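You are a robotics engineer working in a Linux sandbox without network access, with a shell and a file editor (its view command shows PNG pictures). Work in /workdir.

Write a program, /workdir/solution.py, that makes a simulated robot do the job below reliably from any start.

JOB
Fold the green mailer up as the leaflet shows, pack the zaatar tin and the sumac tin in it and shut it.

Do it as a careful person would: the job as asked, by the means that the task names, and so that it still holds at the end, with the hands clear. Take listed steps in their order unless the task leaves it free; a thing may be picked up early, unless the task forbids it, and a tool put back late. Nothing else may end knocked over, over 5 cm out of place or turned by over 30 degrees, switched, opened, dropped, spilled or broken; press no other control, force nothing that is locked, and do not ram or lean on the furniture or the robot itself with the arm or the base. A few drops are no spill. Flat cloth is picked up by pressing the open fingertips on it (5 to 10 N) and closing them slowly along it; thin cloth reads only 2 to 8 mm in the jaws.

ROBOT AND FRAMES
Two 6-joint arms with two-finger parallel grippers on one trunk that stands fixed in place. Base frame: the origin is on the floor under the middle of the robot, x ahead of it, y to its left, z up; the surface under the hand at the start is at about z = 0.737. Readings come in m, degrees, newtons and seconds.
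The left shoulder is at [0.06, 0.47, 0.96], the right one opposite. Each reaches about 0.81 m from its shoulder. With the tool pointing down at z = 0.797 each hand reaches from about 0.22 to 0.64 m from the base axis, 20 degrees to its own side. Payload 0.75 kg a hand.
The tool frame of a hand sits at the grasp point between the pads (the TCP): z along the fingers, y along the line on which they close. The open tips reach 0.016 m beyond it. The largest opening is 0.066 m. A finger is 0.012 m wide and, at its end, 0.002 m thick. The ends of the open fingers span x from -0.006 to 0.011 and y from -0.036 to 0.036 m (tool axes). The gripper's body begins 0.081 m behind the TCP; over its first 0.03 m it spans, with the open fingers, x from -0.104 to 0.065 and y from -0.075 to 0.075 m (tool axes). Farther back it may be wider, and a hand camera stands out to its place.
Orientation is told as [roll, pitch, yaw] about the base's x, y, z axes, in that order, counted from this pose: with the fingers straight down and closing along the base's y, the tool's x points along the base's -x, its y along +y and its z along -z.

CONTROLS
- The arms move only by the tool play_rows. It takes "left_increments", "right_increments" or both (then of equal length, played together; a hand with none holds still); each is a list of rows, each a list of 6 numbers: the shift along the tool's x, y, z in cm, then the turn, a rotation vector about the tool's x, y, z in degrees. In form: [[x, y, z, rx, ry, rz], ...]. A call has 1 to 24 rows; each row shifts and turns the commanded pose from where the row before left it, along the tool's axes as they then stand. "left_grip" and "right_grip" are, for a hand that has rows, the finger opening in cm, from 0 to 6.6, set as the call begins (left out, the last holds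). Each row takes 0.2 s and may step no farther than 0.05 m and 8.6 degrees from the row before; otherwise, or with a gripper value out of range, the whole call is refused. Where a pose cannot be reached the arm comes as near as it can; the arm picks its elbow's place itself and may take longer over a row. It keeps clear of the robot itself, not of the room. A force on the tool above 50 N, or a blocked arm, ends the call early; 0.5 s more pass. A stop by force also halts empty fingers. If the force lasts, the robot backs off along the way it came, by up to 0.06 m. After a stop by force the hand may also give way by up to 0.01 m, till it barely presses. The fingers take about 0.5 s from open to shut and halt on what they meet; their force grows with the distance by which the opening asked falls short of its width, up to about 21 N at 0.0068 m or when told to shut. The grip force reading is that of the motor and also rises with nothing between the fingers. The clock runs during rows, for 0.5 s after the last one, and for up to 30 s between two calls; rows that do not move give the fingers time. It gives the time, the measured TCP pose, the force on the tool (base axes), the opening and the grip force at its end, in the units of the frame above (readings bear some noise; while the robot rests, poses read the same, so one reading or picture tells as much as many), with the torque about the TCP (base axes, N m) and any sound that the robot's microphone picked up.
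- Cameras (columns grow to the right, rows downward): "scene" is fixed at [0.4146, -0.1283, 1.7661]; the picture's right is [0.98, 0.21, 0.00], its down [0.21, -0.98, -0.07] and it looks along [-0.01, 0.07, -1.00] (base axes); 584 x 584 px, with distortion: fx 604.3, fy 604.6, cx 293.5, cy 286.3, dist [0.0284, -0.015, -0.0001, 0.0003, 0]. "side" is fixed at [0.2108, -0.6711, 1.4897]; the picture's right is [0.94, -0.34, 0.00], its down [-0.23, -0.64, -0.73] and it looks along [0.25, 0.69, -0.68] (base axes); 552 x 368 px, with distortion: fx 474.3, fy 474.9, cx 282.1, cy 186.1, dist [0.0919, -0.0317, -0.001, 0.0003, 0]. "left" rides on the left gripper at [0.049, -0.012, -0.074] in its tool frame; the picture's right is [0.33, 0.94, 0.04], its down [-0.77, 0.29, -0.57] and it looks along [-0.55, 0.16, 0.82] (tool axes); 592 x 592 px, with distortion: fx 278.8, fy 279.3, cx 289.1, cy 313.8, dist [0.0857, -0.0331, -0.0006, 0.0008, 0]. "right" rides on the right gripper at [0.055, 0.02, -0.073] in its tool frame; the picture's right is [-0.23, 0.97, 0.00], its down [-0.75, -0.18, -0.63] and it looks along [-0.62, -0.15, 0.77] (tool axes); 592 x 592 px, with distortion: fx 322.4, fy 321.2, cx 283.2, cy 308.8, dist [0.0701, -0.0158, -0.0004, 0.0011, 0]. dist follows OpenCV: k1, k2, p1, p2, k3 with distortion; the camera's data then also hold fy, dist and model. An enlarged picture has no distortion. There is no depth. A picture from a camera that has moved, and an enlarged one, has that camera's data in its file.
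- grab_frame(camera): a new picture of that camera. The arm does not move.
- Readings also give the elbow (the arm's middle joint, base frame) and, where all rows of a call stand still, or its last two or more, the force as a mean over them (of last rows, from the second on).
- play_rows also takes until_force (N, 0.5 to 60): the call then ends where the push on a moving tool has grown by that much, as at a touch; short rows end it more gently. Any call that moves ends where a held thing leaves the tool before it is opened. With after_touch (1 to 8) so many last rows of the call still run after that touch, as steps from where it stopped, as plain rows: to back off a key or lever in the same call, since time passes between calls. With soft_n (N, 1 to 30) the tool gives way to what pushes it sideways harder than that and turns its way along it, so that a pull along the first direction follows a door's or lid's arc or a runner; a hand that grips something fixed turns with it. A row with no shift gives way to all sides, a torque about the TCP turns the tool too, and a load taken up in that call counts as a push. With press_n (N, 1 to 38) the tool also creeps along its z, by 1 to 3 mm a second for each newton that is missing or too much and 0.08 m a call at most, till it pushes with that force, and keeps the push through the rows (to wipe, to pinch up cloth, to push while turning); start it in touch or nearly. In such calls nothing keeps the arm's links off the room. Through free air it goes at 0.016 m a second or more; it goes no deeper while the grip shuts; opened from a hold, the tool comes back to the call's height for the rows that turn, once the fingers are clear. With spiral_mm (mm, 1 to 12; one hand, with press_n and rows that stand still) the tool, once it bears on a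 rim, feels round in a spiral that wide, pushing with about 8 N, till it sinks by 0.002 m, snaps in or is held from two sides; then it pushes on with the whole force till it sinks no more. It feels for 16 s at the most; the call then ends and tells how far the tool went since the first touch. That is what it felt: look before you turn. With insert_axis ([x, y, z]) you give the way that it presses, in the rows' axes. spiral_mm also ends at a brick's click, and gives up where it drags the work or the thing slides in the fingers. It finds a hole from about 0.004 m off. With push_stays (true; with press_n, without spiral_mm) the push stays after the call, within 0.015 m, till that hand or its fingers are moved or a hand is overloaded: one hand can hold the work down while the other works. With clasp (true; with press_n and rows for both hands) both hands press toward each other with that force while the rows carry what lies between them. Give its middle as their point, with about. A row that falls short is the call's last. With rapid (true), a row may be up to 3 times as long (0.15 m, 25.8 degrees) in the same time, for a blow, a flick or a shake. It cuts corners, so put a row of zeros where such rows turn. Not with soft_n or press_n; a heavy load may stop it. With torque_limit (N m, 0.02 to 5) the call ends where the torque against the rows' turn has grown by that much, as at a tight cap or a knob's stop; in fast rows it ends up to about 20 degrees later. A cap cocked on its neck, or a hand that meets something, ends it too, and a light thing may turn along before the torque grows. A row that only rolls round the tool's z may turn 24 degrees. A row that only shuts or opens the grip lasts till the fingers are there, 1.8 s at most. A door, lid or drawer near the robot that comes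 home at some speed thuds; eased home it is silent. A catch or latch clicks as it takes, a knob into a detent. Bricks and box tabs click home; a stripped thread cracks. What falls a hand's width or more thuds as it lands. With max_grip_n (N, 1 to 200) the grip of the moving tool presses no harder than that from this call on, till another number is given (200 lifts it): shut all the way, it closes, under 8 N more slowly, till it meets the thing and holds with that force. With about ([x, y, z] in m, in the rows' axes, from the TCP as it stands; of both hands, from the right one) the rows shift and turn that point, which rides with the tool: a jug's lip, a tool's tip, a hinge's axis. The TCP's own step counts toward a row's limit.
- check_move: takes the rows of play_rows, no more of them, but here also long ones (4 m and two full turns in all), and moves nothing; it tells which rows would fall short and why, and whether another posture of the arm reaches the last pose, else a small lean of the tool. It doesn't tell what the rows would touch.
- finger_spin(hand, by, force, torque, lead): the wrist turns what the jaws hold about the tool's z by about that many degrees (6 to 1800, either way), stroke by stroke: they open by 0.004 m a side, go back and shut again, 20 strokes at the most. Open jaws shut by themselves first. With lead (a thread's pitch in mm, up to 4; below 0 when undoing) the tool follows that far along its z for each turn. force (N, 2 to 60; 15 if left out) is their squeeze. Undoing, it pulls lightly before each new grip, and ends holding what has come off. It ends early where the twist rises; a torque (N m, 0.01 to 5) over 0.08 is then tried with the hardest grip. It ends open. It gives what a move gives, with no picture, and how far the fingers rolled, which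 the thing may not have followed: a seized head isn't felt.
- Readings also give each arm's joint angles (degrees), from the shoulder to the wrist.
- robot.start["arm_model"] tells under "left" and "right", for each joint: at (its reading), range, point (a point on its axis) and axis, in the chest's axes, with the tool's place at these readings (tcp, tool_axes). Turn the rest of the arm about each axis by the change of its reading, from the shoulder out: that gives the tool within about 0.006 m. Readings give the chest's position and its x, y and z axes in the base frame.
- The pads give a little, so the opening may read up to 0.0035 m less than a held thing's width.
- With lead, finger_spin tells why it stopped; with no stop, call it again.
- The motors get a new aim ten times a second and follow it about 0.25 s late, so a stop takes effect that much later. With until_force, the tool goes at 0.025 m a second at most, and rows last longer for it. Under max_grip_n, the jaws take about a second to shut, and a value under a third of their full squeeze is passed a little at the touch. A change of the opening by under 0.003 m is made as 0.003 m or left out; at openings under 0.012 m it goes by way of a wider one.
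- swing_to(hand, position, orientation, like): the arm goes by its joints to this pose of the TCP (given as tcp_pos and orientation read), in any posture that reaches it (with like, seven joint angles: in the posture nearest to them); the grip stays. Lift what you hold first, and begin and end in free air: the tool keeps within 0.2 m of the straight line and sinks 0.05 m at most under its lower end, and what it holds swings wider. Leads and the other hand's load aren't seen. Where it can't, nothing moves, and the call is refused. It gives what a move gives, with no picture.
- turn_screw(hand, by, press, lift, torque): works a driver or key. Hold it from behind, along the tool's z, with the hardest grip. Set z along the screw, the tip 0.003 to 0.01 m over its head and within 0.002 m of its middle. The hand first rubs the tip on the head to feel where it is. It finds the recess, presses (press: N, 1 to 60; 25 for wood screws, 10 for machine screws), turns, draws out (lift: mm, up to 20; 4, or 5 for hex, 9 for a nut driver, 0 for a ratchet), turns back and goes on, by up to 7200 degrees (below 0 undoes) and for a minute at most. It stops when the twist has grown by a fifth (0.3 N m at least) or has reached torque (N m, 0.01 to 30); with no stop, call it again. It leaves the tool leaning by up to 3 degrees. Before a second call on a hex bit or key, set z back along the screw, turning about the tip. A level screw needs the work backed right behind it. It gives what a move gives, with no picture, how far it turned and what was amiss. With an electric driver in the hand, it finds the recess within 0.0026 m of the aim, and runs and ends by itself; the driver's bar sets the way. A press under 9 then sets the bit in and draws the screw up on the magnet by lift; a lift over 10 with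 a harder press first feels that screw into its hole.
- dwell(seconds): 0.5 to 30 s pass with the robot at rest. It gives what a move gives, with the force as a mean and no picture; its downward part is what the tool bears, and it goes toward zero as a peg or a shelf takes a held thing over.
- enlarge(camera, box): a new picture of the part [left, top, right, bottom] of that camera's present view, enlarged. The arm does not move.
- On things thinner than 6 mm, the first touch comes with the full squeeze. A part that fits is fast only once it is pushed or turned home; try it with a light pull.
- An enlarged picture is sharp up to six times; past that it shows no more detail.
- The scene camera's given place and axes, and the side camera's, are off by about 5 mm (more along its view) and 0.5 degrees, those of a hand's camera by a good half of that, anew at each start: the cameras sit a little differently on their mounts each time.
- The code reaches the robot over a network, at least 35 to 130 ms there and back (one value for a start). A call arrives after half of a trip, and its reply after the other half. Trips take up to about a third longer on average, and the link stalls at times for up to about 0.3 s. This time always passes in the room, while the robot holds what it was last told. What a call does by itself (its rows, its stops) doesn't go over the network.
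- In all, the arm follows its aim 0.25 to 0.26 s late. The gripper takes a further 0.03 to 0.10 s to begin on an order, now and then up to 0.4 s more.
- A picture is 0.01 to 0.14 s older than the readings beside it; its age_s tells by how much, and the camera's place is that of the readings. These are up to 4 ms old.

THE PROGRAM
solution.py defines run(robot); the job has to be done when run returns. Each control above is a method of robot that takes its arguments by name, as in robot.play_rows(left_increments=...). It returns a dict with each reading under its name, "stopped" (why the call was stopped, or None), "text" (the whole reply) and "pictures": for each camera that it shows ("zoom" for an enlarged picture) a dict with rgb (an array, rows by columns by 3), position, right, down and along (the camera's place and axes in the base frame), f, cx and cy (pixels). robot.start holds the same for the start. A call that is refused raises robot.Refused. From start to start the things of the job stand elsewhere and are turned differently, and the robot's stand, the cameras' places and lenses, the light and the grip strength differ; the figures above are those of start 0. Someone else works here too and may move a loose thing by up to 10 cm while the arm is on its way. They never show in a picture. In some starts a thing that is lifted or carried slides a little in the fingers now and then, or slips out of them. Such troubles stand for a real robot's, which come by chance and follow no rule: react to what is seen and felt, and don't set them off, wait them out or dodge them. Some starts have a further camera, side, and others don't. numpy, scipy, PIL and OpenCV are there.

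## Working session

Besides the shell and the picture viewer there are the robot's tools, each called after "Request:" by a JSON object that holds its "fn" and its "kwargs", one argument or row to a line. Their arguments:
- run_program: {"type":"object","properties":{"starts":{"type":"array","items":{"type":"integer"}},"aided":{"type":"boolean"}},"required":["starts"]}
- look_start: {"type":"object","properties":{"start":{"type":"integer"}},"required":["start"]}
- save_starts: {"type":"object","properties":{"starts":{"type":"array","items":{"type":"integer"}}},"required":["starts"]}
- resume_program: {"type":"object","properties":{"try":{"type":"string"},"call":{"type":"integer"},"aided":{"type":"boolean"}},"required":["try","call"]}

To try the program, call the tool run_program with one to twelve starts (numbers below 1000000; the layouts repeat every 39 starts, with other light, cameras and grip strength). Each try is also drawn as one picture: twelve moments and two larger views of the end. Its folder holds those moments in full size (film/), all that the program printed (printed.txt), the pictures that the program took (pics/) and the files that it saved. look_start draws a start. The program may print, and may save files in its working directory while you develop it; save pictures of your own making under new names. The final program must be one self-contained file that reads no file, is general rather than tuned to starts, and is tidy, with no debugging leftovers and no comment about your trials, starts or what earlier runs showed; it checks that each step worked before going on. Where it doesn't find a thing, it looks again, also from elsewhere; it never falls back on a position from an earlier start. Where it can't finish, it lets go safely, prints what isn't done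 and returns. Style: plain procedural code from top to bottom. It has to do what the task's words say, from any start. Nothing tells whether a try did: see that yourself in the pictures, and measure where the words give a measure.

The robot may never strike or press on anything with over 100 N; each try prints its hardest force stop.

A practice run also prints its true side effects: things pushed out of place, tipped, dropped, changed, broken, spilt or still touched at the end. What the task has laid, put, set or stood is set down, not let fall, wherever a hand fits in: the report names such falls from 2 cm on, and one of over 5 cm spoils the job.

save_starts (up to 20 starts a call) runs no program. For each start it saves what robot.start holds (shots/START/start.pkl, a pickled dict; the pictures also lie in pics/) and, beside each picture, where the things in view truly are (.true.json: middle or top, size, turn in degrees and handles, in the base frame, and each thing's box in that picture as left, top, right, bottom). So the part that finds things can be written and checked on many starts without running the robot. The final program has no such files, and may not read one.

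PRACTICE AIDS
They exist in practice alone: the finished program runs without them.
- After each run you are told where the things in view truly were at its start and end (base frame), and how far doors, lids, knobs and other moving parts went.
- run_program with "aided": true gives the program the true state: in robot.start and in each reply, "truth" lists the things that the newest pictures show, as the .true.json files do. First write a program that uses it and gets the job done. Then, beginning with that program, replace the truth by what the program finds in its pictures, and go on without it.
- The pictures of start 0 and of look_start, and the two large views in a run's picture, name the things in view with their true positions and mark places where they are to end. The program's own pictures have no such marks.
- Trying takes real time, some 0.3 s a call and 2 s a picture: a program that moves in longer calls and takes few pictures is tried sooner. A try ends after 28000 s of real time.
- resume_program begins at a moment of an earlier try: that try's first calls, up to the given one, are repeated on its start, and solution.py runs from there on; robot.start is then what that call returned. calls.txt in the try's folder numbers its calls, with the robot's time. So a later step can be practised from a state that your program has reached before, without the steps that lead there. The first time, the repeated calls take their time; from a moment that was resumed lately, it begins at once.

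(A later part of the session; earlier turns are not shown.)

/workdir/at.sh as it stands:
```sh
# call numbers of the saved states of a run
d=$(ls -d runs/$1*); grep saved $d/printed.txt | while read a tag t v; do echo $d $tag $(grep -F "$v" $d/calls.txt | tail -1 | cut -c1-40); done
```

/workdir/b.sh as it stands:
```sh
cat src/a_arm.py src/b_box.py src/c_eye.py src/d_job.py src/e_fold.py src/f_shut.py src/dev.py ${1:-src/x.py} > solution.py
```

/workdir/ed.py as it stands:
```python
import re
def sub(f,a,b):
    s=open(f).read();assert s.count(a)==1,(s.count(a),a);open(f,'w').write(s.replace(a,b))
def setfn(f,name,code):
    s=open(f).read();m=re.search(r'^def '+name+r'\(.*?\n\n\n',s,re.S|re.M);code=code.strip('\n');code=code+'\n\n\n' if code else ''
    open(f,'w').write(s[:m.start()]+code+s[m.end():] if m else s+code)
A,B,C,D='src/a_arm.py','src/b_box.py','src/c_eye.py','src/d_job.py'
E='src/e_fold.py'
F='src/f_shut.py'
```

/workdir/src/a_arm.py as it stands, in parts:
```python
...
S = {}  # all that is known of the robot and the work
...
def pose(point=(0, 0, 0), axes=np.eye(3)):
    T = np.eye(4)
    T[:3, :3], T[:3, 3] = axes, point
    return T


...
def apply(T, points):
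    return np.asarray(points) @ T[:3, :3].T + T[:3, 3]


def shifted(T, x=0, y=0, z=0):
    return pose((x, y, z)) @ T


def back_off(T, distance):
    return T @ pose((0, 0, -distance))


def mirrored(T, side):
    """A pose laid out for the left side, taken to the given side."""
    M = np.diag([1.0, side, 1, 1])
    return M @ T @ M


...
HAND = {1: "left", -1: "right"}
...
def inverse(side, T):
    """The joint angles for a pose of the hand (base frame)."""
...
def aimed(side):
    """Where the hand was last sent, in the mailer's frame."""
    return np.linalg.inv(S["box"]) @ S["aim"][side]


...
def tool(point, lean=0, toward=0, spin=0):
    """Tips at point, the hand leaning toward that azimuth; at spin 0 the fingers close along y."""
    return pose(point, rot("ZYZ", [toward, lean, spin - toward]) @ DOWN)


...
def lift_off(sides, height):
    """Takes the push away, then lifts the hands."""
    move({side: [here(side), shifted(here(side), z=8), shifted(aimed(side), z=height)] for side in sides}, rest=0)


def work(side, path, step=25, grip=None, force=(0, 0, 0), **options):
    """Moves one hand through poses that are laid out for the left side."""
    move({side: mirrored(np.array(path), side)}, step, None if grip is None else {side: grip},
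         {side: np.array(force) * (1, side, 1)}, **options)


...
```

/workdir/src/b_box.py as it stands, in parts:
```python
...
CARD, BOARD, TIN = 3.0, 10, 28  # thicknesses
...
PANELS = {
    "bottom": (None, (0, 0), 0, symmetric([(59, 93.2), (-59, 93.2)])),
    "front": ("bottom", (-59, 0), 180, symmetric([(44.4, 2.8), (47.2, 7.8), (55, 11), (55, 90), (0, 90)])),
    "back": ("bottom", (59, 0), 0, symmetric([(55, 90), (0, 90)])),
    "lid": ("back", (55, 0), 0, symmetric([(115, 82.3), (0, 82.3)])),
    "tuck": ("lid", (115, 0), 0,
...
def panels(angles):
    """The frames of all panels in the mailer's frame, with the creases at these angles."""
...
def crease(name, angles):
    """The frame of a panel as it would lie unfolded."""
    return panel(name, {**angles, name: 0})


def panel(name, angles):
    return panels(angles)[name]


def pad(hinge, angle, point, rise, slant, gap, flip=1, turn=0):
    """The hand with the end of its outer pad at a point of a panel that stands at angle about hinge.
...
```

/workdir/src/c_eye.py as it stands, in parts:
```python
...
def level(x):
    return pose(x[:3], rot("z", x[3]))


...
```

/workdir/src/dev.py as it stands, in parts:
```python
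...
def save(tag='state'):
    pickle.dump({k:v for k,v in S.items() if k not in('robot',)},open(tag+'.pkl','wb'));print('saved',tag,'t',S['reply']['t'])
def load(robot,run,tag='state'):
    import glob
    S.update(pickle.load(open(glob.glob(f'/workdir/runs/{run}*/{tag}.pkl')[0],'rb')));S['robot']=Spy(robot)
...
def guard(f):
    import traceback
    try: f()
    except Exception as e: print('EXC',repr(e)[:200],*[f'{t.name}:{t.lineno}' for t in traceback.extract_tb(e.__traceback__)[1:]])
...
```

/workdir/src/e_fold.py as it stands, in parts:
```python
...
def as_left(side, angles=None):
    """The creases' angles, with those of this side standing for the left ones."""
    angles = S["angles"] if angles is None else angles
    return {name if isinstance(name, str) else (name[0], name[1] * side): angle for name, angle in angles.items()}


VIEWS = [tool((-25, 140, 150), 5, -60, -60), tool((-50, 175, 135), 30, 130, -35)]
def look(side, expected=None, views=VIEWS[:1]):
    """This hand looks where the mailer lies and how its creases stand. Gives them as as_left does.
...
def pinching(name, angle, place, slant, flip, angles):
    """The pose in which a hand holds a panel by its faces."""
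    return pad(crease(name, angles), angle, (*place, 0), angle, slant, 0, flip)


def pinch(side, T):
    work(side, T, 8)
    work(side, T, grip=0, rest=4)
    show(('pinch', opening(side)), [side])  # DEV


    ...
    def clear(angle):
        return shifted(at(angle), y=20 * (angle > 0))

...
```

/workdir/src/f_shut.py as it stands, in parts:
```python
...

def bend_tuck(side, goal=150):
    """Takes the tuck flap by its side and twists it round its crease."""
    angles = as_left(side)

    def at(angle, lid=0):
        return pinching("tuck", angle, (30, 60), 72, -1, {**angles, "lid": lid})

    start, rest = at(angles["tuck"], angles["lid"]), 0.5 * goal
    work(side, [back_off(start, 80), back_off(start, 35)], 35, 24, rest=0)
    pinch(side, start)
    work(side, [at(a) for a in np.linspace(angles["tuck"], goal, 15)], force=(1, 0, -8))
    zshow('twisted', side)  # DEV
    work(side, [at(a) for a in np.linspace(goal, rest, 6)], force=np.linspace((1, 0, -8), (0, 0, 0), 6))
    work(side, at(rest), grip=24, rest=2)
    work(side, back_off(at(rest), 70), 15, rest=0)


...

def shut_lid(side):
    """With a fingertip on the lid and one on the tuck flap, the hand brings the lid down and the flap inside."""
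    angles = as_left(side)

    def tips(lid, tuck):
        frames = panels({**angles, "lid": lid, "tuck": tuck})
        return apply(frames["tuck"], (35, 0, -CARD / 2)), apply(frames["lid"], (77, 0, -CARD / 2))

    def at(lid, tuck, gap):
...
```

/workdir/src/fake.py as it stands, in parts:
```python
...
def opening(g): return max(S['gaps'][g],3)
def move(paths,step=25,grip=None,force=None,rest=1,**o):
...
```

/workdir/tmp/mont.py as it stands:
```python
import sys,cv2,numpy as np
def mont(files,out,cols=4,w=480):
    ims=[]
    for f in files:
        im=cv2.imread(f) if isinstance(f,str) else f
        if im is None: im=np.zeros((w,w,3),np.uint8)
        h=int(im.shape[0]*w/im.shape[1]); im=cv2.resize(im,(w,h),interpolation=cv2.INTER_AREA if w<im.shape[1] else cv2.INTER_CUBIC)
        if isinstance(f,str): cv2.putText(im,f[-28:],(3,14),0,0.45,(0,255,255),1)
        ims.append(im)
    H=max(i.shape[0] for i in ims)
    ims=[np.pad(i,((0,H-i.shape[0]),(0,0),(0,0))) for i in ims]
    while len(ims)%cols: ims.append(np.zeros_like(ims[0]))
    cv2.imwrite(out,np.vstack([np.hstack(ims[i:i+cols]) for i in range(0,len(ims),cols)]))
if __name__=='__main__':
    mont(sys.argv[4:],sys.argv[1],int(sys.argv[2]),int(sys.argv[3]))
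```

Request:
{"fn": "resume_program", "kwargs": {
  "try": "065_start8",
  "call": 835,
  "aided": true
}}

```text
start 8: the program ran to its end; ended at 947 s after 39 calls; force stops 0; side effects: tin board was pushed out of place; picture: runs/066_start8/film.png
truly, at the start (base frame, m): green mailer middle [0.246, -0.161, 0.747], turned -105.0 degrees; zaatar tin middle [0.456, 0.115, 0.771], turned 176.0 degrees; green mailer inside top [0.25, -0.162, 0.749], turned -105.0 degrees; sumac tin middle [0.376, 0.161, 0.771], turned 93.0 degrees; green mailer right lid wing middle [0.386, -0.305, 0.747], turned to 0.0 degrees (shut 90.0, open 0.0); narrow beech board middle [0.403, 0.137, 0.751], turned -122.0 degrees; green mailer lid middle [0.411, -0.206, 0.747], turned to -0.0 degrees (shut 90.0, open 0.0); green mailer tuck flap middle [0.49, -0.227, 0.747], turned to -0.0 degrees (shut 90.0, open 0.0); green mailer right back ear middle [0.298, -0.296, 0.747], turned to 0.0 degrees (shut 90.0, open 0.0); green mailer back wall middle [0.33, -0.184, 0.747], turned to -0.0 degrees (shut 90.0, open 0.0); green mailer left inner wall middle [0.293, 0.014, 0.747], turned to 0.0 degrees (shut 90.0, open 0.0); green mailer left wall top middle [0.285, -0.015, 0.747], turned to 0.0 degrees (shut 90.0, open 0.0); green mailer left lid wing middle [0.439, -0.108, 0.747], turned to 0.0 degrees (shut 90.0, open 0.0); green mailer left outer wall middle [0.277, -0.045, 0.747], turned to -0.0 degrees (shut 90.0, open 0.0); green mailer right outer wall middle [0.214, -0.278, 0.747], turned to -0.0 degrees (shut 90.0, open 0.0); green mailer right wall top middle [0.206, -0.308, 0.747], turned to 0.0 degrees (shut 90.0, open 0.0)
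truly, at the end (base frame, m): green mailer middle [0.361, 0.0, 0.747], turned -91.0 degrees; zaatar tin middle [0.369, -0.038, 0.764], turned 150.0 degrees; green mailer inside top [0.365, 0.0, 0.749], turned -91.0 degrees; sumac tin middle [0.373, 0.036, 0.764], turned 45.0 degrees; green mailer left lid wing middle [0.402, 0.093, 0.861], turned to 56.0 degrees (shut 90.0, open 0.0); green mailer right lid wing middle [0.4, -0.095, 0.861], turned to 53.1 degrees (shut 90.0, open 0.0); green mailer left wall top middle [0.362, 0.09, 0.803], turned to 88.2 degrees (shut 90.0, open 0.0); green mailer right wall top middle [0.359, -0.09, 0.803], turned to 88.0 degrees (shut 90.0, open 0.0); green mailer tuck flap middle [0.401, 0.0, 0.935], turned to 42.2 degrees (shut 90.0, open 0.0); green mailer left outer wall middle [0.362, 0.094, 0.775], turned to 89.5 degrees (shut 90.0, open 0.0); green mailer left inner wall middle [0.362, 0.087, 0.776], turned to 91.0 degrees (shut 90.0, open 0.0); green mailer right outer wall middle [0.359, -0.093, 0.775], turned to 89.5 degrees (shut 90.0, open 0.0); green mailer right inner wall middle [0.36, -0.086, 0.776], turned to 91.3 degrees (shut 90.0, open 0.0); green mailer left back ear middle [0.395, 0.09, 0.773], turned to 89.5 degrees (shut 90.0, open 0.0); green mailer right back ear middle [0.392, -0.09, 0.773], turned to 89.5 degrees (shut 90.0, open 0.0); green mailer lid middle [0.418, -0.001, 0.86], turned to -0.4 degrees (shut 90.0, open 0.0)
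truly, parts that move: green mailer right lid wing turns from 90 (shut) to 0 (open) degrees: 0 at the start, 0 to 105.8 on the way, 53.1 at the end; green mailer lid turns from 90 (shut) to 0 (open) degrees: -0 at the start, -0.4 to 11.8 on the way, -0.4 at the end; green mailer tuck flap turns from 90 (shut) to 0 (open) degrees: -0 at the start, -0 to 98.4 on the way, 42.2 at the end; green mailer right back ear turns from 90 (shut) to 0 (open) degrees: 0 at the start, 0 to 89.5 on the way, 89.5 at the end; green mailer back wall turns from 90 (shut) to 0 (open) degrees: -0 at the start, -0 to 89.8 on the way, 89.4 at the end; green mailer left inner wall turns from 90 (shut) to 0 (open) degrees: 0 at the start, 0 to 91 on the way, 91 at the end; green mailer left wall top turns from 90 (shut) to 0 (open) degrees: 0 at the start, 0 to 88.2 on the way, 88.2 at the end; green mailer left lid wing turns from 90 (shut) to 0 (open) degrees: 0 at the start, 0 to 105.9 on the way, 56 at the end
('pinch', 1.9, 1.9) Le[-1,1,2]F[-4,2,2] Re[-1,2,2]F[-1,0,3] box[-2,-2,1,0,0] tuck=50 wingL=1
(72, 72) Le[-1,0,3]F[-3,5,4] Re[-2,2,1]F[2,6,0] box[-1,0,1,-1,0] lid=1 tuck=42 wingL=74 wingR=71
fork Le[-5,-1,-3]F[5,-6,-3] Re[-2,4,-1]F[5,6,-3] box[-3,1,2,0,0] wingL=101 wingR=95
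11 Le[-6,-2,-2]F[1,0,4] Re[-3,4,-1]F[2,-1,4] box[-5,1,1,0,0] lid=9
25 Le[-6,-1,-2]F[2,0,3] Re[-4,5,-2]F[2,0,2] box[-11,2,1,-1,0] lid=12 wingL=98
39 Le[-10,-5,-4]F[1,-1,3] Re[-9,8,-3]F[1,0,2] box[-12,2,1,-1,0] lid=-0 wingL=56 wingR=53
off Le[-3,1,-1]F[1,-7,-4] Re[-2,3,1]F[0,6,-4] 
L37 lid=-2 tuck=52/42 wingL=56 wingR=69/53 ERR[-0.9  5.2 -0.1]t0 [-10, 0, -1] 2347
L38 tuck=45 wingR=54 [-3, 6, 0] 1974
saved w t 947.0
```

```bash
cd /workdir && cat > tmp/e.py <<'EOF'
from ed import *
setfn(F,'fold_wings','''
def fold_wings():
    """Both hands fold the wings in, and lower the lid till the side walls keep them.

    The right hand keeps its wing pinched and carries the lid; the left one makes room and only leans a pad on its wing.
    """
    name, angles = ("wing", 1), dict(S["angles"])

    def at(side, wing, rise=None, gap=CARD, lid=angles["lid"]):
        hinge, slant = crease(name, {**angles, "lid": lid}), -53 - 0.5 * lid if side > 0 else -80
        return mirrored(pad(hinge, wing, (27, -82, -CARD / 2), rise or wing, slant, gap) @ pose((6, 0, 0)), side)

    start = {side: angles["wing", side] for side in HAND}
    for distances, step, grip, rest in (((90, 35), 35, 24, 0), ((0,), 8, 24, 1), ((0,), 8, 0, 4)):
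        move({side: [back_off(at(side, start[side]), d) for d in distances] for side in HAND},
             step, dict.fromkeys(HAND, grip), rest=rest)
    zshow(('pinch', opening(1), opening(-1)), 0)  # DEV
    for left, right in ((50, 45), (102, 45), (60, 60), (50, 98)):
        goal = {1: left, -1: right}
        move({side: [at(side, a) for a in np.linspace(start[side], goal[side], 7)[1:]] for side in HAND},
             force=dict.fromkeys(HAND, (0, 0, -4)), rest=0)
        start = goal
    zshow((left, right), 0)  # DEV
    move({1: at(1, 98, 50, 21), -1: at(-1, 98)}, 6, {1: 21}, {1: (0, -3, -1), -1: (0, 0, -8)})
    zshow('fork', 0)  # DEV
    for part in np.array_split(np.linspace(angles["lid"], 56, 15), 3):  # DEV
        move({1: [at(1, 98, 50, 21, lid) for lid in part], -1: [at(-1, 98, lid=lid) for lid in part]}, 6,
             force={1: (0, -3, -1), -1: [(-1, 0, np.interp(lid, (15, 45), (-10, -6))) for lid in part]})
        zshow(round(part[-1]), 0)  # DEV
    last = {1: at(1, 80, 50, 21, 52), -1: at(-1, 90, lid=52)}
    move(last, rest=0)
    move(last, grip={-1: 16}, rest=2)
    zshow('open', 0)  # DEV
    move({side: [T @ pose((10, 0, -45)), shifted(T @ pose((10, 0, -50)), y=60 * side, z=30)] for side, T in last.items()}, 10, rest=0)
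    zshow('off', 0)  # DEV
''')
EOF
PYTHONPATH=. python tmp/e.py; cat > tmp/t7.py <<'EOF'
exec(open('src/fake.py').read())
def zshow(t,g):
    if isinstance(t,int): print('  lid',t,clear({g:aimed(g) for g in HAND},S['gaps'],{**S['angles'],'lid':t},14,S['skip']))
S['box']=level((375,0,742,0))
S['angles']={**{n:90 for n in PANELS if n!='bottom'},'lid':0,'tuck':0,('wing',1):0,('wing',-1):0}
def home():
    for g in HAND: S['aim'][g]=S['box']@mirrored(VIEWS[0],g)
def qr(g,n0): q=np.array([inverse(g,S['box']@l[0][g]) for l in S['log'][n0:]]);print('   q',q.min(0).round(),q.max(0).round())
S['skip']=[('wing',1),('wing',-1)]
home();n=len(S['log']);fold_wings();qr(1,n);qr(-1,n)
EOF
python tmp/t7.py
```

```text
4 fold_wings R:hand=(21,rail,5)
5 fold_wings R:hand=(28,rail,0)
6 fold_wings R:tuck=(6,rail,5)
7 fold_wings R:tuck=(6,rail,0)
8 fold_wings R:tuck=(6,rail,0) R:hand=(24,rail,4)
  lid 16 {'R:tuck': (6, 'rail')}
9 fold_wings R:hand=(8,rail,4)
  lid 36 {'R:tuck': (6, 'rail'), 'R:hand': (8, 'rail')}
10 fold_wings R:hand=(-6,rail,4) L:plat=(11,wrist,4) L:front=(3,tf-,4) R:plat=(17,wrist,4)
  lid 56 {'L:front': (3, 'tf-'), 'L:tuck': (12, 'f+'), 'L:topL': (11, 'tf-'), 'L:innerL': (11, 'tf-'), 'L:plat': (11, 'wrist'), 'R:tuck': (6, 'rail'), 'R:topR': (13, 'tf-'), 'R:innerR': (13, 'tf-'), 'R:hand': (-6, 'rail')}
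11 fold_wings L:plat=(24,wrist,0) R:hand=(12,rail,0)
13 fold_wings L:plat=(0,rail,0) R:hand=(15,rail,0) R:plat=(0,cam,0)
   q [ -79.   16.   86.  -45.   17. -109.] [-29.  37. 133.  93.  60.  87.]
   q [ 40.  21.  73. -85.  51. -53.] [ 81.  40. 125.   8.  70. 149.]
```

```bash
cd /workdir && cat > tmp/e.py <<'EOF'
from ed import *
setfn(F,'fold_wings','''
def fold_wings():
    """Both hands fold the wings in, and lower the lid till the side walls keep them.

    The right hand keeps its wing pinched and carries the lid; the left one makes room and only leans a pad on its wing.
    """
    name, angles = ("wing", 1), dict(S["angles"])

    def at(side, wing, lid=angles["lid"], rise=None, gap=CARD):
        hinge, slant = crease(name, {**angles, "lid": lid}), -53 if side > 0 else -78
        return mirrored(pad(hinge, wing, (28, -82, -CARD / 2), rise or wing, slant, gap) @ pose((6, 0, 0)), side)

    def leaning(lid):
        return shifted(at(1, 98, rise=48, gap=22), *(at(1, 98, lid) - at(1, 98))[:3, 3])

    start = {side: angles["wing", side] for side in HAND}
    for distances, step, grip, rest in (((90, 35), 35, 24, 0), ((0,), 8, 24, 1), ((0,), 8, 0, 4)):
        move({side: [back_off(at(side, start[side]), d) for d in distances] for side in HAND},
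             step, dict.fromkeys(HAND, grip), rest=rest)
    zshow(('pinch', opening(1), opening(-1)), 0)  # DEV
    for left, right in ((50, 45), (102, 45), (60, 60), (50, 98)):
        goal = {1: left, -1: right}
        move({side: [at(side, a) for a in np.linspace(start[side], goal[side], 7)[1:]] for side in HAND},
             force=dict.fromkeys(HAND, (0, 0, -4)), rest=0)
        start = goal
    zshow((left, right), 0)  # DEV
    move({1: leaning(angles["lid"]), -1: at(-1, 98)}, 6, {1: 22}, {1: (0, -3, -1), -1: (0, 0, -8)})
    zshow('fork', 0)  # DEV
    for part in np.array_split(np.linspace(angles["lid"], 34, 9), 2):  # DEV
        move({1: [leaning(lid) for lid in part], -1: [at(-1, 98, lid) for lid in part]}, 6, force={1: (0, -3, -1), -1: (-1, 0, -9)})
        zshow(round(part[-1]), 0)  # DEV
    work(1, [shifted(leaning(34), y=8), shifted(back_off(leaning(34), 20), y=25), shifted(leaning(34), 0, 100, 50)], 12, rest=0)
    move({-1: [at(-1, 92, lid) for lid in (40, 46, 52)]}, 6, force={-1: (-1, 0, -7)})
    zshow(52, -1)  # DEV
    last = at(-1, 88, 44)
    move({-1: last}, rest=0)
    move({-1: last}, grip={-1: 16}, rest=2)
    zshow('open', -1)  # DEV
    move({-1: [back_off(last, 26), shifted(back_off(last, 26), y=-45), shifted(last, 0, -100, 60)]}, 12, rest=0)
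    zshow('off', -1)  # DEV
''')
EOF
PYTHONPATH=. python tmp/e.py; python tmp/t7.py; cat > src/x.py <<'EOF'
def job():
    S['zs']=2;look(-1);look(1)
    fold_wings();look(1,{('wing',1):86,('wing',-1):86,'lid':32});look(-1);save('w')
def run(robot):
    load(robot,'063','t');guard(job)
EOF
sh b.sh
```

```text
4 fold_wings R:hand=(23,rail,5)
8 fold_wings R:hand=(21,rail,4)
  lid 17 {'R:tuck': (9, 'rail')}
9 fold_wings R:hand=(22,rail,0) Lnear=(0,[-57,19,115,41,14,-53],3)
  lid 34 {'L:lid': (14, 'f+'), 'R:tuck': (9, 'rail')}
10 fold_wings Lnear=(0,[-46,0,130,11,13,-14],2)
  lid 52 {}
14 fold_wings R:plat=(27,cam,0)
   q [-63.   0.  86. -45.  13. -96.] [-29.  31. 130.  42.  60.  87.]
   q [ 39.  11.  75. -85.  51. -54.] [ 76.  37. 129.  10.  68. 142.]
```

```bash
cd /workdir && sed -i 's/-53 if side > 0 else -78/-62 if side > 0 else -78/; s/rise=48, gap=22/rise=42, gap=22/; s/(60, 60), (50, 98))/(58, 58), (46, 98))/; s/((50, 45), (102, 45)/((45, 35), (102, 35)/' src/f_shut.py; python tmp/t7.py; sh b.sh
```

```text
7 fold_wings R:hand=(26,rail,0)
8 fold_wings R:hand=(19,rail,3)
  lid 17 {'R:tuck': (9, 'rail')}
9 fold_wings R:hand=(21,rail,0)
  lid 34 {'L:lid': (7, 'f+'), 'L:tuck': (9, 'f+'), 'R:tuck': (9, 'rail')}
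  lid 52 {}
14 fold_wings R:plat=(27,cam,0)
   q [-60.   2.  82. -30.  24. -85.] [-33.  31. 123.  31.  61.  73.]
   q [ 39.  11.  75. -85.  51. -54.] [ 76.  37. 129.  10.  68. 142.]
```

Request:
{"fn": "resume_program", "kwargs": {
  "try": "063_start8",
  "call": 810,
  "aided": true
}}

```text
start 8: the program ran to its end; ended at 922 s after 50 calls; force stops 0; side effects: tin board was pushed out of place; picture: runs/067_start8/film.png
truly, at the start (base frame, m): green mailer middle [0.246, -0.161, 0.747], turned -105.0 degrees; zaatar tin middle [0.456, 0.115, 0.771], turned 176.0 degrees; green mailer inside top [0.25, -0.162, 0.749], turned -105.0 degrees; sumac tin middle [0.376, 0.161, 0.771], turned 93.0 degrees; green mailer right lid wing middle [0.386, -0.305, 0.747], turned to 0.0 degrees (shut 90.0, open 0.0); narrow beech board middle [0.403, 0.137, 0.751], turned -122.0 degrees; green mailer lid middle [0.411, -0.206, 0.747], turned to -0.0 degrees (shut 90.0, open 0.0); green mailer tuck flap middle [0.49, -0.227, 0.747], turned to -0.0 degrees (shut 90.0, open 0.0); green mailer right back ear middle [0.298, -0.296, 0.747], turned to 0.0 degrees (shut 90.0, open 0.0); green mailer back wall middle [0.33, -0.184, 0.747], turned to -0.0 degrees (shut 90.0, open 0.0); green mailer left inner wall middle [0.293, 0.014, 0.747], turned to 0.0 degrees (shut 90.0, open 0.0); green mailer left wall top middle [0.285, -0.015, 0.747], turned to 0.0 degrees (shut 90.0, open 0.0); green mailer left lid wing middle [0.439, -0.108, 0.747], turned to 0.0 degrees (shut 90.0, open 0.0); green mailer left outer wall middle [0.277, -0.045, 0.747], turned to -0.0 degrees (shut 90.0, open 0.0); green mailer right outer wall middle [0.214, -0.278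, 0.747], turned to -0.0 degrees (shut 90.0, open 0.0); green mailer right wall top middle [0.206, -0.308, 0.747], turned to 0.0 degrees (shut 90.0, open 0.0)
truly, at the end (base frame, m): green mailer middle [0.376, -0.005, 0.747], turned -88.0 degrees; zaatar tin middle [0.385, -0.042, 0.764], turned 153.0 degrees; green mailer inside top [0.38, -0.005, 0.749], turned -88.0 degrees; sumac tin middle [0.385, 0.032, 0.764], turned 48.0 degrees; green mailer right lid wing middle [0.396, -0.095, 0.848], turned to 65.9 degrees (shut 90.0, open 0.0); green mailer left lid wing middle [0.389, 0.086, 0.848], turned to 65.0 degrees (shut 90.0, open 0.0); green mailer left wall top middle [0.373, 0.085, 0.803], turned to 88.3 degrees (shut 90.0, open 0.0); green mailer right wall top middle [0.38, -0.095, 0.803], turned to 88.0 degrees (shut 90.0, open 0.0); green mailer tuck flap middle [0.375, -0.005, 0.928], turned to -0.0 degrees (shut 90.0, open 0.0); green mailer left outer wall middle [0.372, 0.088, 0.775], turned to 89.5 degrees (shut 90.0, open 0.0); green mailer right outer wall middle [0.38, -0.099, 0.775], turned to 89.5 degrees (shut 90.0, open 0.0); green mailer right front ear middle [0.347, -0.097, 0.774], turned to 89.5 degrees (shut 90.0, open 0.0); green mailer left inner wall middle [0.373, 0.081, 0.776], turned to 90.9 degrees (shut 90.0, open 0.0); green mailer right inner wall middle [0.38, -0.092, 0.776], turned to 91.3 degrees (shut 90.0, open 0.0); green mailer lid middle [0.41, -0.004, 0.854], turned to 23.8 degrees (shut 90.0, open 0.0); green mailer left back ear middle [0.405, 0.086, 0.773], turned to 89.5 degrees (shut 90.0, open 0.0)
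truly, parts that move: green mailer right lid wing turns from 90 (shut) to 0 (open) degrees: 0 at the start, 0 to 99.7 on the way, 65.9 at the end; green mailer lid turns from 90 (shut) to 0 (open) degrees: -0 at the start, -0.5 to 55.1 on the way, 23.8 at the end; green mailer tuck flap turns from 90 (shut) to 0 (open) degrees: -0 at the start, -0 to -0 on the way, -0 at the end; green mailer right back ear turns from 90 (shut) to 0 (open) degrees: 0 at the start, 0 to 89.5 on the way, 89.5 at the end; green mailer back wall turns from 90 (shut) to 0 (open) degrees: -0 at the start, -0 to 91.4 on the way, 91.3 at the end; green mailer left inner wall turns from 90 (shut) to 0 (open) degrees: 0 at the start, 0 to 91 on the way, 90.9 at the end; green mailer left wall top turns from 90 (shut) to 0 (open) degrees: 0 at the start, 0 to 88.3 on the way, 88.3 at the end; green mailer left lid wing turns from 90 (shut) to 0 (open) degrees: 0 at the start, 0 to 102.3 on the way, 65 at the end
L35 [-1, 3, -1] 1207
L36 tuck=3/-0 wingL=3/-0 [1, -3, 1] 1067
('pinch', 1.9, 1.9) Le[-2,0,2]F[-5,4,1] Re[-2,4,2]F[9,8,0] box[-3,-1,1,0,0] wingL=3
(46, 98) Le[-2,1,3]F[4,-5,2] Re[-2,3,2]F[-5,-8,3] box[-2,-1,1,0,0] wingL=46 wingR=98
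fork Le[-3,2,-2]F[-5,9,-2] Re[-2,2,2]F[5,6,4] box[-4,-2,2,1,0] wingL=95 wingR=99
17 Le[-2,-1,2]F[5,-5,-1] Re[-2,1,3]F[7,7,5]  lid=15 wingL=98
34 Le[-6,-2,0]F[1,1,3] Re[-5,1,-1]F[3,3,10] box[-3,-2,1,0,0] lid=36 wingL=100
52 Re[-7,0,-4]F[3,5,5] box[-3,-3,2,-1,0] back=91 lid=55 wingL=88 wingR=91
open Re[-2,2,1]F[1,5,-5] box[2,0,1,0,0] lid=24 wingL=65 wingR=66
off Re[-2,4,2]F[2,6,-3] 
L37 lid=24 wingL=65 wingR=62/66 1968
L38 1135
saved w t 921.5
```

```bash
cd /workdir && sh at.sh 067; python tmp/mont.py tmp/m.png 4 380 $(ls runs/067_start8/pics/*zoom*.png | tail -3 | sed 2d) $(ls runs/067_start8/pics/*left*.png | tail -1) $(ls runs/067_start8/pics/*right*.png | tail -1)
```

```text
runs/067_start8 w 860 921.5 s grab_frame
```

View /workdir/tmp/m.png

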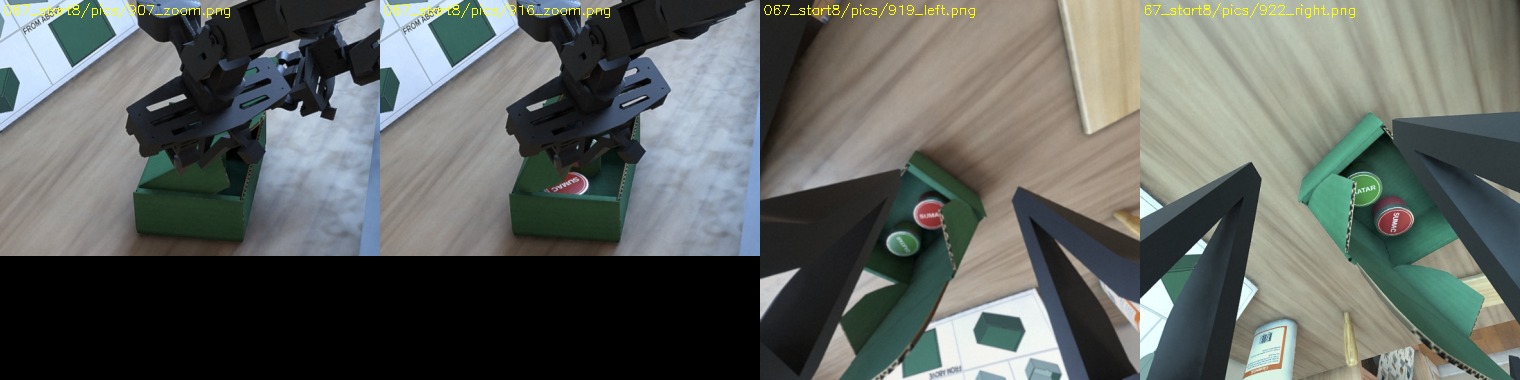

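```bash
cd /workdir && cat > src/x.py <<'EOF'
def job():
    S['zs']=3;side=1;angles=as_left(side)
    def at(angle,lid): return pinching("tuck", angle, (32, 65), 80, -1, {**angles, "lid": lid})
    start=at(0,angles['lid'])
    work(side, [back_off(start, 80), back_off(start, 35)], 35, 24, rest=0)
    pinch(side, start)
    p=(0,angles['lid'])
    for q in ((0,30),(0,38),(0,45),(0,8),(0,24),(0,32),(0,42),(60,42),(95,45),(102,55),(108,62)):
        work(side,[at(*a) for a in np.linspace(p,q,7)[1:]],8,force=(0,0,-5));p=q;zshow(q,1)
    save('x')
def run(robot):
    load(robot,'067','w');guard(job)
EOF
sh b.sh
```

```text
(no output)
```

Request:
{"fn": "resume_program", "kwargs": {
  "try": "067_start8",
  "call": 860,
  "aided": true
}}

```text
start 8: the program ran to its end; ended at 958 s after 50 calls; force stops 1, the hardest at 50 N; side effects: tin board was pushed out of place; parcel flap is still touched; parcel left dust is still touched; picture: runs/068_start8/film.png
truly, at the start (base frame, m): green mailer middle [0.246, -0.161, 0.747], turned -105.0 degrees; zaatar tin middle [0.456, 0.115, 0.771], turned 176.0 degrees; green mailer inside top [0.25, -0.162, 0.749], turned -105.0 degrees; sumac tin middle [0.376, 0.161, 0.771], turned 93.0 degrees; green mailer right lid wing middle [0.386, -0.305, 0.747], turned to 0.0 degrees (shut 90.0, open 0.0); narrow beech board middle [0.403, 0.137, 0.751], turned -122.0 degrees; green mailer lid middle [0.411, -0.206, 0.747], turned to -0.0 degrees (shut 90.0, open 0.0); green mailer tuck flap middle [0.49, -0.227, 0.747], turned to -0.0 degrees (shut 90.0, open 0.0); green mailer right back ear middle [0.298, -0.296, 0.747], turned to 0.0 degrees (shut 90.0, open 0.0); green mailer back wall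 middle [0.33, -0.184, 0.747], turned to -0.0 degrees (shut 90.0, open 0.0); green mailer left inner wall middle [0.293, 0.014, 0.747], turned to 0.0 degrees (shut 90.0, open 0.0); green mailer left wall top middle [0.285, -0.015, 0.747], turned to 0.0 degrees (shut 90.0, open 0.0); green mailer left lid wing middle [0.439, -0.108, 0.747], turned to 0.0 degrees (shut 90.0, open 0.0); green mailer left outer wall middle [0.277, -0.045, 0.747], turned to -0.0 degrees (shut 90.0, open 0.0); green mailer right outer wall middle [0.214, -0.278, 0.747], turned to -0.0 degrees (shut 90.0, open 0.0); green mailer right wall top middle [0.206, -0.308, 0.747], turned to 0.0 degrees (shut 90.0, open 0.0)
truly, at the end (base frame, m): green mailer middle [0.34, -0.018, 0.75], turned -107.0 degrees; zaatar tin middle [0.338, -0.056, 0.767], turned 134.0 degrees; green mailer inside top [0.344, -0.019, 0.752], turned -107.0 degrees; sumac tin middle [0.362, 0.014, 0.765], turned 29.0 degrees; green mailer left lid wing middle [0.383, 0.072, 0.845], turned to 45.0 degrees (shut 90.0, open 0.0); green mailer left wall top middle [0.366, 0.07, 0.802], turned to 96.3 degrees (shut 90.0, open 0.0); green mailer right lid wing middle [0.327, -0.112, 0.85], turned to 46.3 degrees (shut 90.0, open 0.0); green mailer tuck flap middle [0.323, -0.009, 0.884], turned to 105.1 degrees (shut 90.0, open 0.0); green mailer lid middle [0.367, -0.023, 0.854], turned to 31.5 degrees (shut 90.0, open 0.0); green mailer left inner wall middle [0.365, 0.066, 0.775], turned to 83.4 degrees (shut 90.0, open 0.0); green mailer left outer wall middle [0.367, 0.072, 0.775], turned to 89.4 degrees (shut 90.0, open 0.0); green mailer right wall top middle [0.315, -0.103, 0.807], turned to 95.9 degrees (shut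 90.0, open 0.0); green mailer front wall middle [0.284, 0.0, 0.777], turned to 90.0 degrees (shut 90.0, open 0.0); green mailer right back ear middle [0.346, -0.113, 0.778], turned to 89.5 degrees (shut 90.0, open 0.0); green mailer right outer wall middle [0.314, -0.107, 0.78], turned to 89.4 degrees (shut 90.0, open 0.0); green mailer right inner wall middle [0.316, -0.1, 0.78], turned to 83.3 degrees (shut 90.0, open 0.0)
truly, parts that move: green mailer right lid wing turns from 90 (shut) to 0 (open) degrees: 0 at the start, 0 to 99.7 on the way, 46.3 at the end; green mailer lid turns from 90 (shut) to 0 (open) degrees: -0 at the start, -0.5 to 55.1 on the way, 31.5 at the end; green mailer tuck flap turns from 90 (shut) to 0 (open) degrees: -0 at the start, -2 to 105.2 on the way, 105.1 at the end; green mailer right back ear turns from 90 (shut) to 0 (open) degrees: 0 at the start, 0 to 89.5 on the way, 89.5 at the end; green mailer back wall turns from 90 (shut) to 0 (open) degrees: -0 at the start, -0 to 91.4 on the way, 91.3 at the end; green mailer left inner wall turns from 90 (shut) to 0 (open) degrees: 0 at the start, 0 to 91 on the way, 83.4 at the end; green mailer left wall top turns from 90 (shut) to 0 (open) degrees: 0 at the start, 0 to 97 on the way, 96.3 at the end; green mailer left lid wing turns from 90 (shut) to 0 (open) degrees: 0 at the start, 0 to 102.3 on the way, 45 at the end
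('pinch', 1.9) Le[-2,0,0]F[-4,4,2] box[0,-3,1,0,0] wingL=61 wingR=62
(0, 30) Le[-5,0,-1]F[3,0,8]  lid=30 topL=94 innerL=85 wingL=58 topR=94 innerR=85 wingR=60
(0, 38) Le[6,3,7]F[6,-3,12] box[1,-2,3,1,1] tuck=9 topL=96 topR=96 wingR=58
(0, 45) Le[12,2,16]F[7,-4,15] box[0,-2,4,1,1] tuck=17 innerL=84 wingL=55 innerR=83 wingR=55
(0, 8) Le[-7,0,-3]F[-6,3,6] box[-4,-4,8,0,6] lid=17 tuck=-2 innerR=84
(0, 24) Le[-8,1,-2]F[4,-4,0] box[-5,-3,2,-1,0] lid=25 tuck=0
(0, 32) Le[-4,0,1]F[2,-2,10] box[-5,-4,2,-1,0] lid=31 tuck=3
(0, 42) Le[9,2,11]F[7,-3,14] box[-4,-3,3,0,1] tuck=14 wingL=54 innerR=84
(60, 42) Le[9,2,9]F[1,-1,15] box[-2,-1,2,1,1] tuck=74
(95, 45) Le[4,-1,19]F[-3,4,27] box[-17,-10,3,-8,1] tuck=96 outerL=89 topL=97 innerL=83 wingL=51 wingR=52
(102, 55) Le[7,-3,35]F[-5,4,43] box[-29,-13,4,-15,2] lid=32 tuck=102 wingL=47 topR=97 innerR=83 wingR=48
STOP Le[8,-4,35]F[0,1,5] Re[-1,2,3]F[-2,-2,-1] box[-36,-15,4,-19,2] lid=32 tuck=105 wingL=45 wingR=46 stops so far: 1, the hardest at 50 N stopped in row 6 (left hand): the force on the tool passed its limit at 50 N (the readings are from after the stop); the commanded pose is now the measured one
EXC Failed('stopped in row 6 (left hand): the force on the tool passed its limit at 50 N (the readings are from after the stop); the commanded pose is now the measured one') job:1380 work:303 move:252 play:215
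```

```bash
cd /workdir && cat > tmp/e.py <<'EOF'
from ed import *
s=open(F).read()
a=s.index('    for part in np.array_split(np.linspace(angles["lid"], 34, 9), 2):');b=s.index('def shut_lid')
s=s[:a]+'''    lids = np.linspace(angles["lid"], 36, 9)
    move({1: [leaning(lid) for lid in lids], -1: [at(-1, 98, lid) for lid in lids]}, 6, force={1: (0, -3, -1), -1: (-1, 0, -9)})
    zshow(36, 0)  # DEV
    work(1, [shifted(leaning(36), y=8), shifted(back_off(leaning(36), 20), y=25), shifted(on_lid(50), 0, 110, 40)], 15, rest=0)
    last = at(-1, 90, 50)
    move({-1: [at(-1, 92, 43), last]}, 6, force={-1: (0, 0, -6)}, rest=0)
    work(1, [shifted(on_lid(50), 10, 0, 30), on_lid(48)], 15, 0, rest=0)
    work(1, on_lid(50), force=(-1, 0, -4))
    move({-1: last}, grip={-1: 16}, rest=2)
    zshow('open', 0)  # DEV
    move({-1: [back_off(last, 26), shifted(back_off(last, 26), y=-45), shifted(last, 0, -100, 60)]}, 12, rest=0)
    zshow('off', 0)  # DEV
    work(1, [on_lid(lid) for lid in np.linspace(50, 88, 6)], 8, force=(0, 0, -8))
    zshow('down', 1)  # DEV
    work(1, [on_lid(lid) for lid in np.linspace(88, 40, 6)] + [shifted(on_lid(40), 20, 70, 50)], 10, rest=0)


def on_lid(lid):
    return tool(apply(panel("lid", {"back": 90, "lid": lid}), (85, 45, -CARD)), 20, 90, 90)


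'''+s[b:]
open(F,'w').write(s)
setfn(F,'bend_tuck','')
setfn(F,'shut_lid','''
def shut_lid():
    """The left hand creases the tuck flap; the right one takes lid and flap between its tips and leads the flap inside."""
    angles = dict(S["angles"])

    def twisted(lid, tuck):
        return pinching("tuck", tuck, (32, 65), 80, -1, {**angles, "lid": lid})

    def tips(lid, tuck):
        frames = panels({**angles, "lid": lid, "tuck": tuck})
        return apply(frames["tuck"], (34, 15, -CARD / 2)), apply(frames["lid"], (78, 15, -CARD / 2))

    def span(tuck):
        return np.linalg.norm(np.subtract(*tips(0, tuck)))

    def astride(lid, tuck):
        front, rear = tips(lid, tuck)
        pitch = np.degrees(np.arctan2(*(rear - front)[[2, 0]]))
        return pad(pose(rear), 0, (0, 0, 0), 90 + pitch, 8, span(tuck))

    start = (angles["lid"], angles["tuck"])
    work(1, [back_off(twisted(*start), 80), back_off(twisted(*start), 30)], 35, 24, rest=0)
    pinch(1, twisted(*start))
    work(1, [twisted(*both) for both in np.linspace(start, (46, 100), 11)], force=(0, 0, -3))
    zshow('twisted', 1)  # DEV
    first = astride(46, 100)
    work(-1, [shifted(first, 0, 90, 70), shifted(first, z=45)], 35, span(100) + 4, rest=0)
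    work(-1, first, 6, rest=0)
    work(-1, first, grip=span(100), force=(0, 0, -3), rest=2)
    zshow('astride', 0)  # DEV
    work(1, twisted(46, 100), grip=10, rest=2)
    work(1, [back_off(twisted(46, 100), 30), shifted(back_off(twisted(46, 100), 70), z=50)], 12, rest=0)
    zshow('alone', -1)  # DEV
    for lid, tuck in ((54, 107), (60, 115), (66, 115), (70, 114)):
        work(-1, astride(lid, tuck), 3, span(tuck) - 1, force=(0, 0, -4))
        zshow((lid, tuck, round(span(tuck)), opening(-1)), -1)  # DEV

    def pressing(lid):
        return pad(pose(tips(lid, 90)[1]), 0, (0, 0, 0), np.interp(lid, (70, 78, 90), (115, 92, 80)), 8, span(100))

    for lid in (73, 78, 84, 90):
        work(-1, pressing(lid), 3, span(100), force=(0, 0, -7))
        zshow(lid, -1)  # DEV
    work(-1, pressing(90), force=(0, 0, -18))
    zshow('home', -1)  # DEV
    lift_off([-1], 100)
''')
EOF
PYTHONPATH=. python tmp/e.py; cat >> tmp/t7.py <<'EOF'
def zshow(*a):pass
S['angles'].update({'lid':44,('wing',1):88,('wing',-1):88});S['skip']=['lid','tuck']
home();n=len(S['log']);shut_lid();qr(1,n);qr(-1,n)
EOF
python tmp/t7.py; cat > src/x.py <<'EOF'
def job():
    S['zs']=2;look(-1);look(1)
    fold_wings();look(-1,{('wing',1):86,('wing',-1):86,'lid':42});look(1);save('w')
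    S['zs']=3;shut_lid();look(1,{'lid':90,'tuck':90});save('s')
def run(robot):
    load(robot,'063','t');guard(job)
EOF
sh b.sh
```

```text
7 fold_wings R:hand=(26,rail,0)
8 fold_wings R:hand=(19,rail,3)
  lid 36 {'L:lid': (6, 'f+'), 'L:tuck': (7, 'bf-'), 'R:tuck': (9, 'rail')}
11 fold_wings L:tuck=(-1,rail,1)
12 fold_wings L:tuck=(1,rail,0)
14 fold_wings R:plat=(20,cam,0)
15 fold_wings L:tuck=(-1,rail,2) L:lid=(1,rail,2)
16 fold_wings L:lid=(2,rail,2) L:tuck=(0,rail,6)
   q [ -60.   13.   82.  -30.   24. -128.] [-33.  32. 109.  31.  61.  73.]
   q [ 39.  15.  75. -88.  52. -54.] [ 75.  36. 131.  10.  68. 140.]
20 shut_lid L:wingL=(2,tf+,10)
24 shut_lid L:wingL=(-1,f+,0)
25 shut_lid L:wingL=(1,tf+,0)
30 shut_lid R:front=(4,tf+,0)
31 shut_lid R:wingR=(6,cam,0)
32 shut_lid R:wingR=(0,cam,0)
   q [ -38.   24.  121. -133.   66.   26.] [ -27.   48.  133. -123.   94.  139.]
   q [ 49.  24.  61. -45.  41. -41.] [69. 44. 93. 14. 81.  8.]
```

Request:
{"fn": "resume_program", "kwargs": {
  "try": "063_start8",
  "call": 810,
  "aided": true
}}

```text
start 8: the program ran to its end; ended at 985 s after 122 calls; force stops 0; side effects: tin board was pushed out of place; picture: runs/069_start8/film.png
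truly, at the start (base frame, m): green mailer middle [0.246, -0.161, 0.747], turned -105.0 degrees; zaatar tin middle [0.456, 0.115, 0.771], turned 176.0 degrees; green mailer inside top [0.25, -0.162, 0.749], turned -105.0 degrees; sumac tin middle [0.376, 0.161, 0.771], turned 93.0 degrees; green mailer right lid wing middle [0.386, -0.305, 0.747], turned to 0.0 degrees (shut 90.0, open 0.0); narrow beech board middle [0.403, 0.137, 0.751], turned -122.0 degrees; green mailer lid middle [0.411, -0.206, 0.747], turned to -0.0 degrees (shut 90.0, open 0.0); green mailer tuck flap middle [0.49, -0.227, 0.747], turned to -0.0 degrees (shut 90.0, open 0.0); green mailer right back ear middle [0.298, -0.296, 0.747], turned to 0.0 degrees (shut 90.0, open 0.0); green mailer back wall middle [0.33, -0.184, 0.747], turned to -0.0 degrees (shut 90.0, open 0.0); green mailer left inner wall middle [0.293, 0.014, 0.747], turned to 0.0 degrees (shut 90.0, open 0.0); green mailer left wall top middle [0.285, -0.015, 0.747], turned to 0.0 degrees (shut 90.0, open 0.0); green mailer left lid wing middle [0.439, -0.108, 0.747], turned to 0.0 degrees (shut 90.0, open 0.0); green mailer left outer wall middle [0.277, -0.045, 0.747], turned to -0.0 degrees (shut 90.0, open 0.0); green mailer right outer wall middle [0.214, -0.278, 0.747], turned to -0.0 degrees (shut 90.0, open 0.0); green mailer right wall top middle [0.206, -0.308, 0.747], turned to 0.0 degrees (shut 90.0, open 0.0)
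truly, at the end (base frame, m): green mailer middle [0.457, 0.003, 0.806], turned -91.0 degrees; zaatar tin middle [0.437, -0.036, 0.776], turned 96.0 degrees; sumac tin middle [0.437, 0.04, 0.776], turned 86.0 degrees; green mailer lid middle [0.367, 0.004, 0.824], turned to 50.3 degrees (shut 90.0, open 0.0); green mailer left lid wing middle [0.382, 0.086, 0.809], turned to 87.6 degrees (shut 90.0, open 0.0); green mailer left back ear middle [0.434, 0.093, 0.84], turned to 89.5 degrees (shut 90.0, open 0.0); green mailer back wall middle [0.432, 0.003, 0.866], turned to 91.3 degrees (shut 90.0, open 0.0); green mailer left wall top middle [0.402, 0.094, 0.809], turned to 88.3 degrees (shut 90.0, open 0.0); green mailer left outer wall middle [0.43, 0.097, 0.808], turned to 89.5 degrees (shut 90.0, open 0.0); green mailer right lid wing middle [0.38, -0.079, 0.809], turned to 87.6 degrees (shut 90.0, open 0.0); green mailer right wall top middle [0.401, -0.087, 0.809], turned to 87.9 degrees (shut 90.0, open 0.0); green mailer tuck flap middle [0.312, 0.004, 0.764], turned to -4.7 degrees (shut 90.0, open 0.0); green mailer right inner wall middle [0.428, -0.083, 0.808], turned to 91.3 degrees (shut 90.0, open 0.0); green mailer right outer wall middle [0.428, -0.09, 0.808], turned to 89.5 degrees (shut 90.0, open 0.0); green mailer front wall middle [0.426, 0.003, 0.749], turned to 90.2 degrees (shut 90.0, open 0.0); narrow beech board middle [0.389, 0.329, 0.751], turned -108.0 degrees
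truly, parts that move: green mailer right lid wing turns from 90 (shut) to 0 (open) degrees: 0 at the start, 0 to 98.9 on the way, 87.6 at the end; green mailer lid turns from 90 (shut) to 0 (open) degrees: -0 at the start, -0.6 to 87.9 on the way, 50.3 at the end; green mailer tuck flap turns from 90 (shut) to 0 (open) degrees: -0 at the start, -24 to 49 on the way, -4.7 at the end; green mailer right back ear turns from 90 (shut) to 0 (open) degrees: 0 at the start, 0 to 89.5 on the way, 89.5 at the end; green mailer back wall turns from 90 (shut) to 0 (open) degrees: -0 at the start, -0 to 91.4 on the way, 91.3 at the end; green mailer left inner wall turns from 90 (shut) to 0 (open) degrees: 0 at the start, 0 to 91 on the way, 91 at the end; green mailer left wall top turns from 90 (shut) to 0 (open) degrees: 0 at the start, 0 to 88.3 on the way, 88.3 at the end; green mailer left lid wing turns from 90 (shut) to 0 (open) degrees: 0 at the start, 0 to 102.7 on the way, 87.6 at the end
L35 [-1, 3, -1] 1207
L36 wingL=3/-0 [0, -3, 1] 1090
('pinch', 1.9, 1.9) Le[-1,0,2]F[-2,2,2] Re[-1,3,2]F[7,6,0] box[-2,-1,1,0,0] wingL=3
(46, 98) Le[-2,0,3]F[5,-7,1] Re[-1,2,2]F[-6,-7,4]  wingL=46 wingR=98
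fork Le[-3,2,-1]F[-5,10,-2] Re[-2,1,2]F[4,2,4] box[-4,-2,2,1,0] wingL=93
36 Le[-5,-1,-1]F[0,0,2] Re[-6,2,-2]F[3,3,11] box[-3,-2,2,0,0] lid=38 wingL=99
open Le[-6,2,-4]F[1,-1,4] Re[-2,2,0]F[2,6,-6] box[-3,-1,1,-1,0] back=91 lid=52 tuck=-1 wingL=88 wingR=88
off Le[-6,2,-4]F[2,-1,4] Re[-2,3,0]F[3,6,-4] box[-3,-2,1,-1,0]
down Le[-3,5,-2]F[1,0,8] box[-4,1,1,-1,0] lid=88 wingL=89 wingR=89
L37 lid=64 tuck=3/-1 wingL=86 wingR=78/88 [-4, 3, 0] 237
L38 tuck=3/-1 wingR=78/88 ERR[2.6 2.6 1.1]t0 [0, -3, -1] 1357
saved w t 939.0
('pinch', 1.9) Le[-1,1,0]F[-3,2,3] box[1,-1,1,1,0] lid=63 tuck=2
twisted Le[-5,2,-7]F[-3,2,4] box[100,2,52,1,54] back=90 lid=39 tuck=48 wingL=86 wingR=86
astride Le[-2,5,-13]F[-1,1,-1] Re[3,6,12]F[2,3,16] box[100,3,52,0,54] lid=42 tuck=45
alone Re[-3,4,-1]F[0,2,2] box[105,4,54,0,64] lid=40 tuck=20
(54, 107, 45, 43.3) Re[-5,3,-3]F[5,11,-2] box[75,4,60,0,90]
(60, 115, 41, 39.4) Re[-4,2,-2]F[4,9,-1] 
(66, 115, 41, 39.9) Re[-1,2,3]F[0,0,10]  tuck=18
(70, 114, 41, 40.099999999999994) Re[2,3,7]F[-1,-1,14] box[76,4,60,0,90] back=91 tuck=14
73 Re[-4,3,5]F[-1,-4,0] box[79,5,60,0,89] tuck=18
78 Re[2,3,5]F[-3,-8,10] box[84,6,60,0,90] lid=43 tuck=4 wingL=87 wingR=87
84 Re[-3,2,0]F[-6,-8,7]  lid=47 tuck=-10
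90 Re[-1,2,3]F[-6,-7,9] box[82,6,62,0,92] lid=51 tuck=-24
home Re[-1,1,1]F[2,5,7] box[83,6,61,0,91] tuck=-21
EXC Failed('left hand would fall short: row 5 (row 5: the arm would meet the other arm; short by 0.001 m and 4.0 degrees; no clear posture reaches the last pose from here; it does with the tool turned by  job:1373 look:934 work:303 move:252 play:202
```

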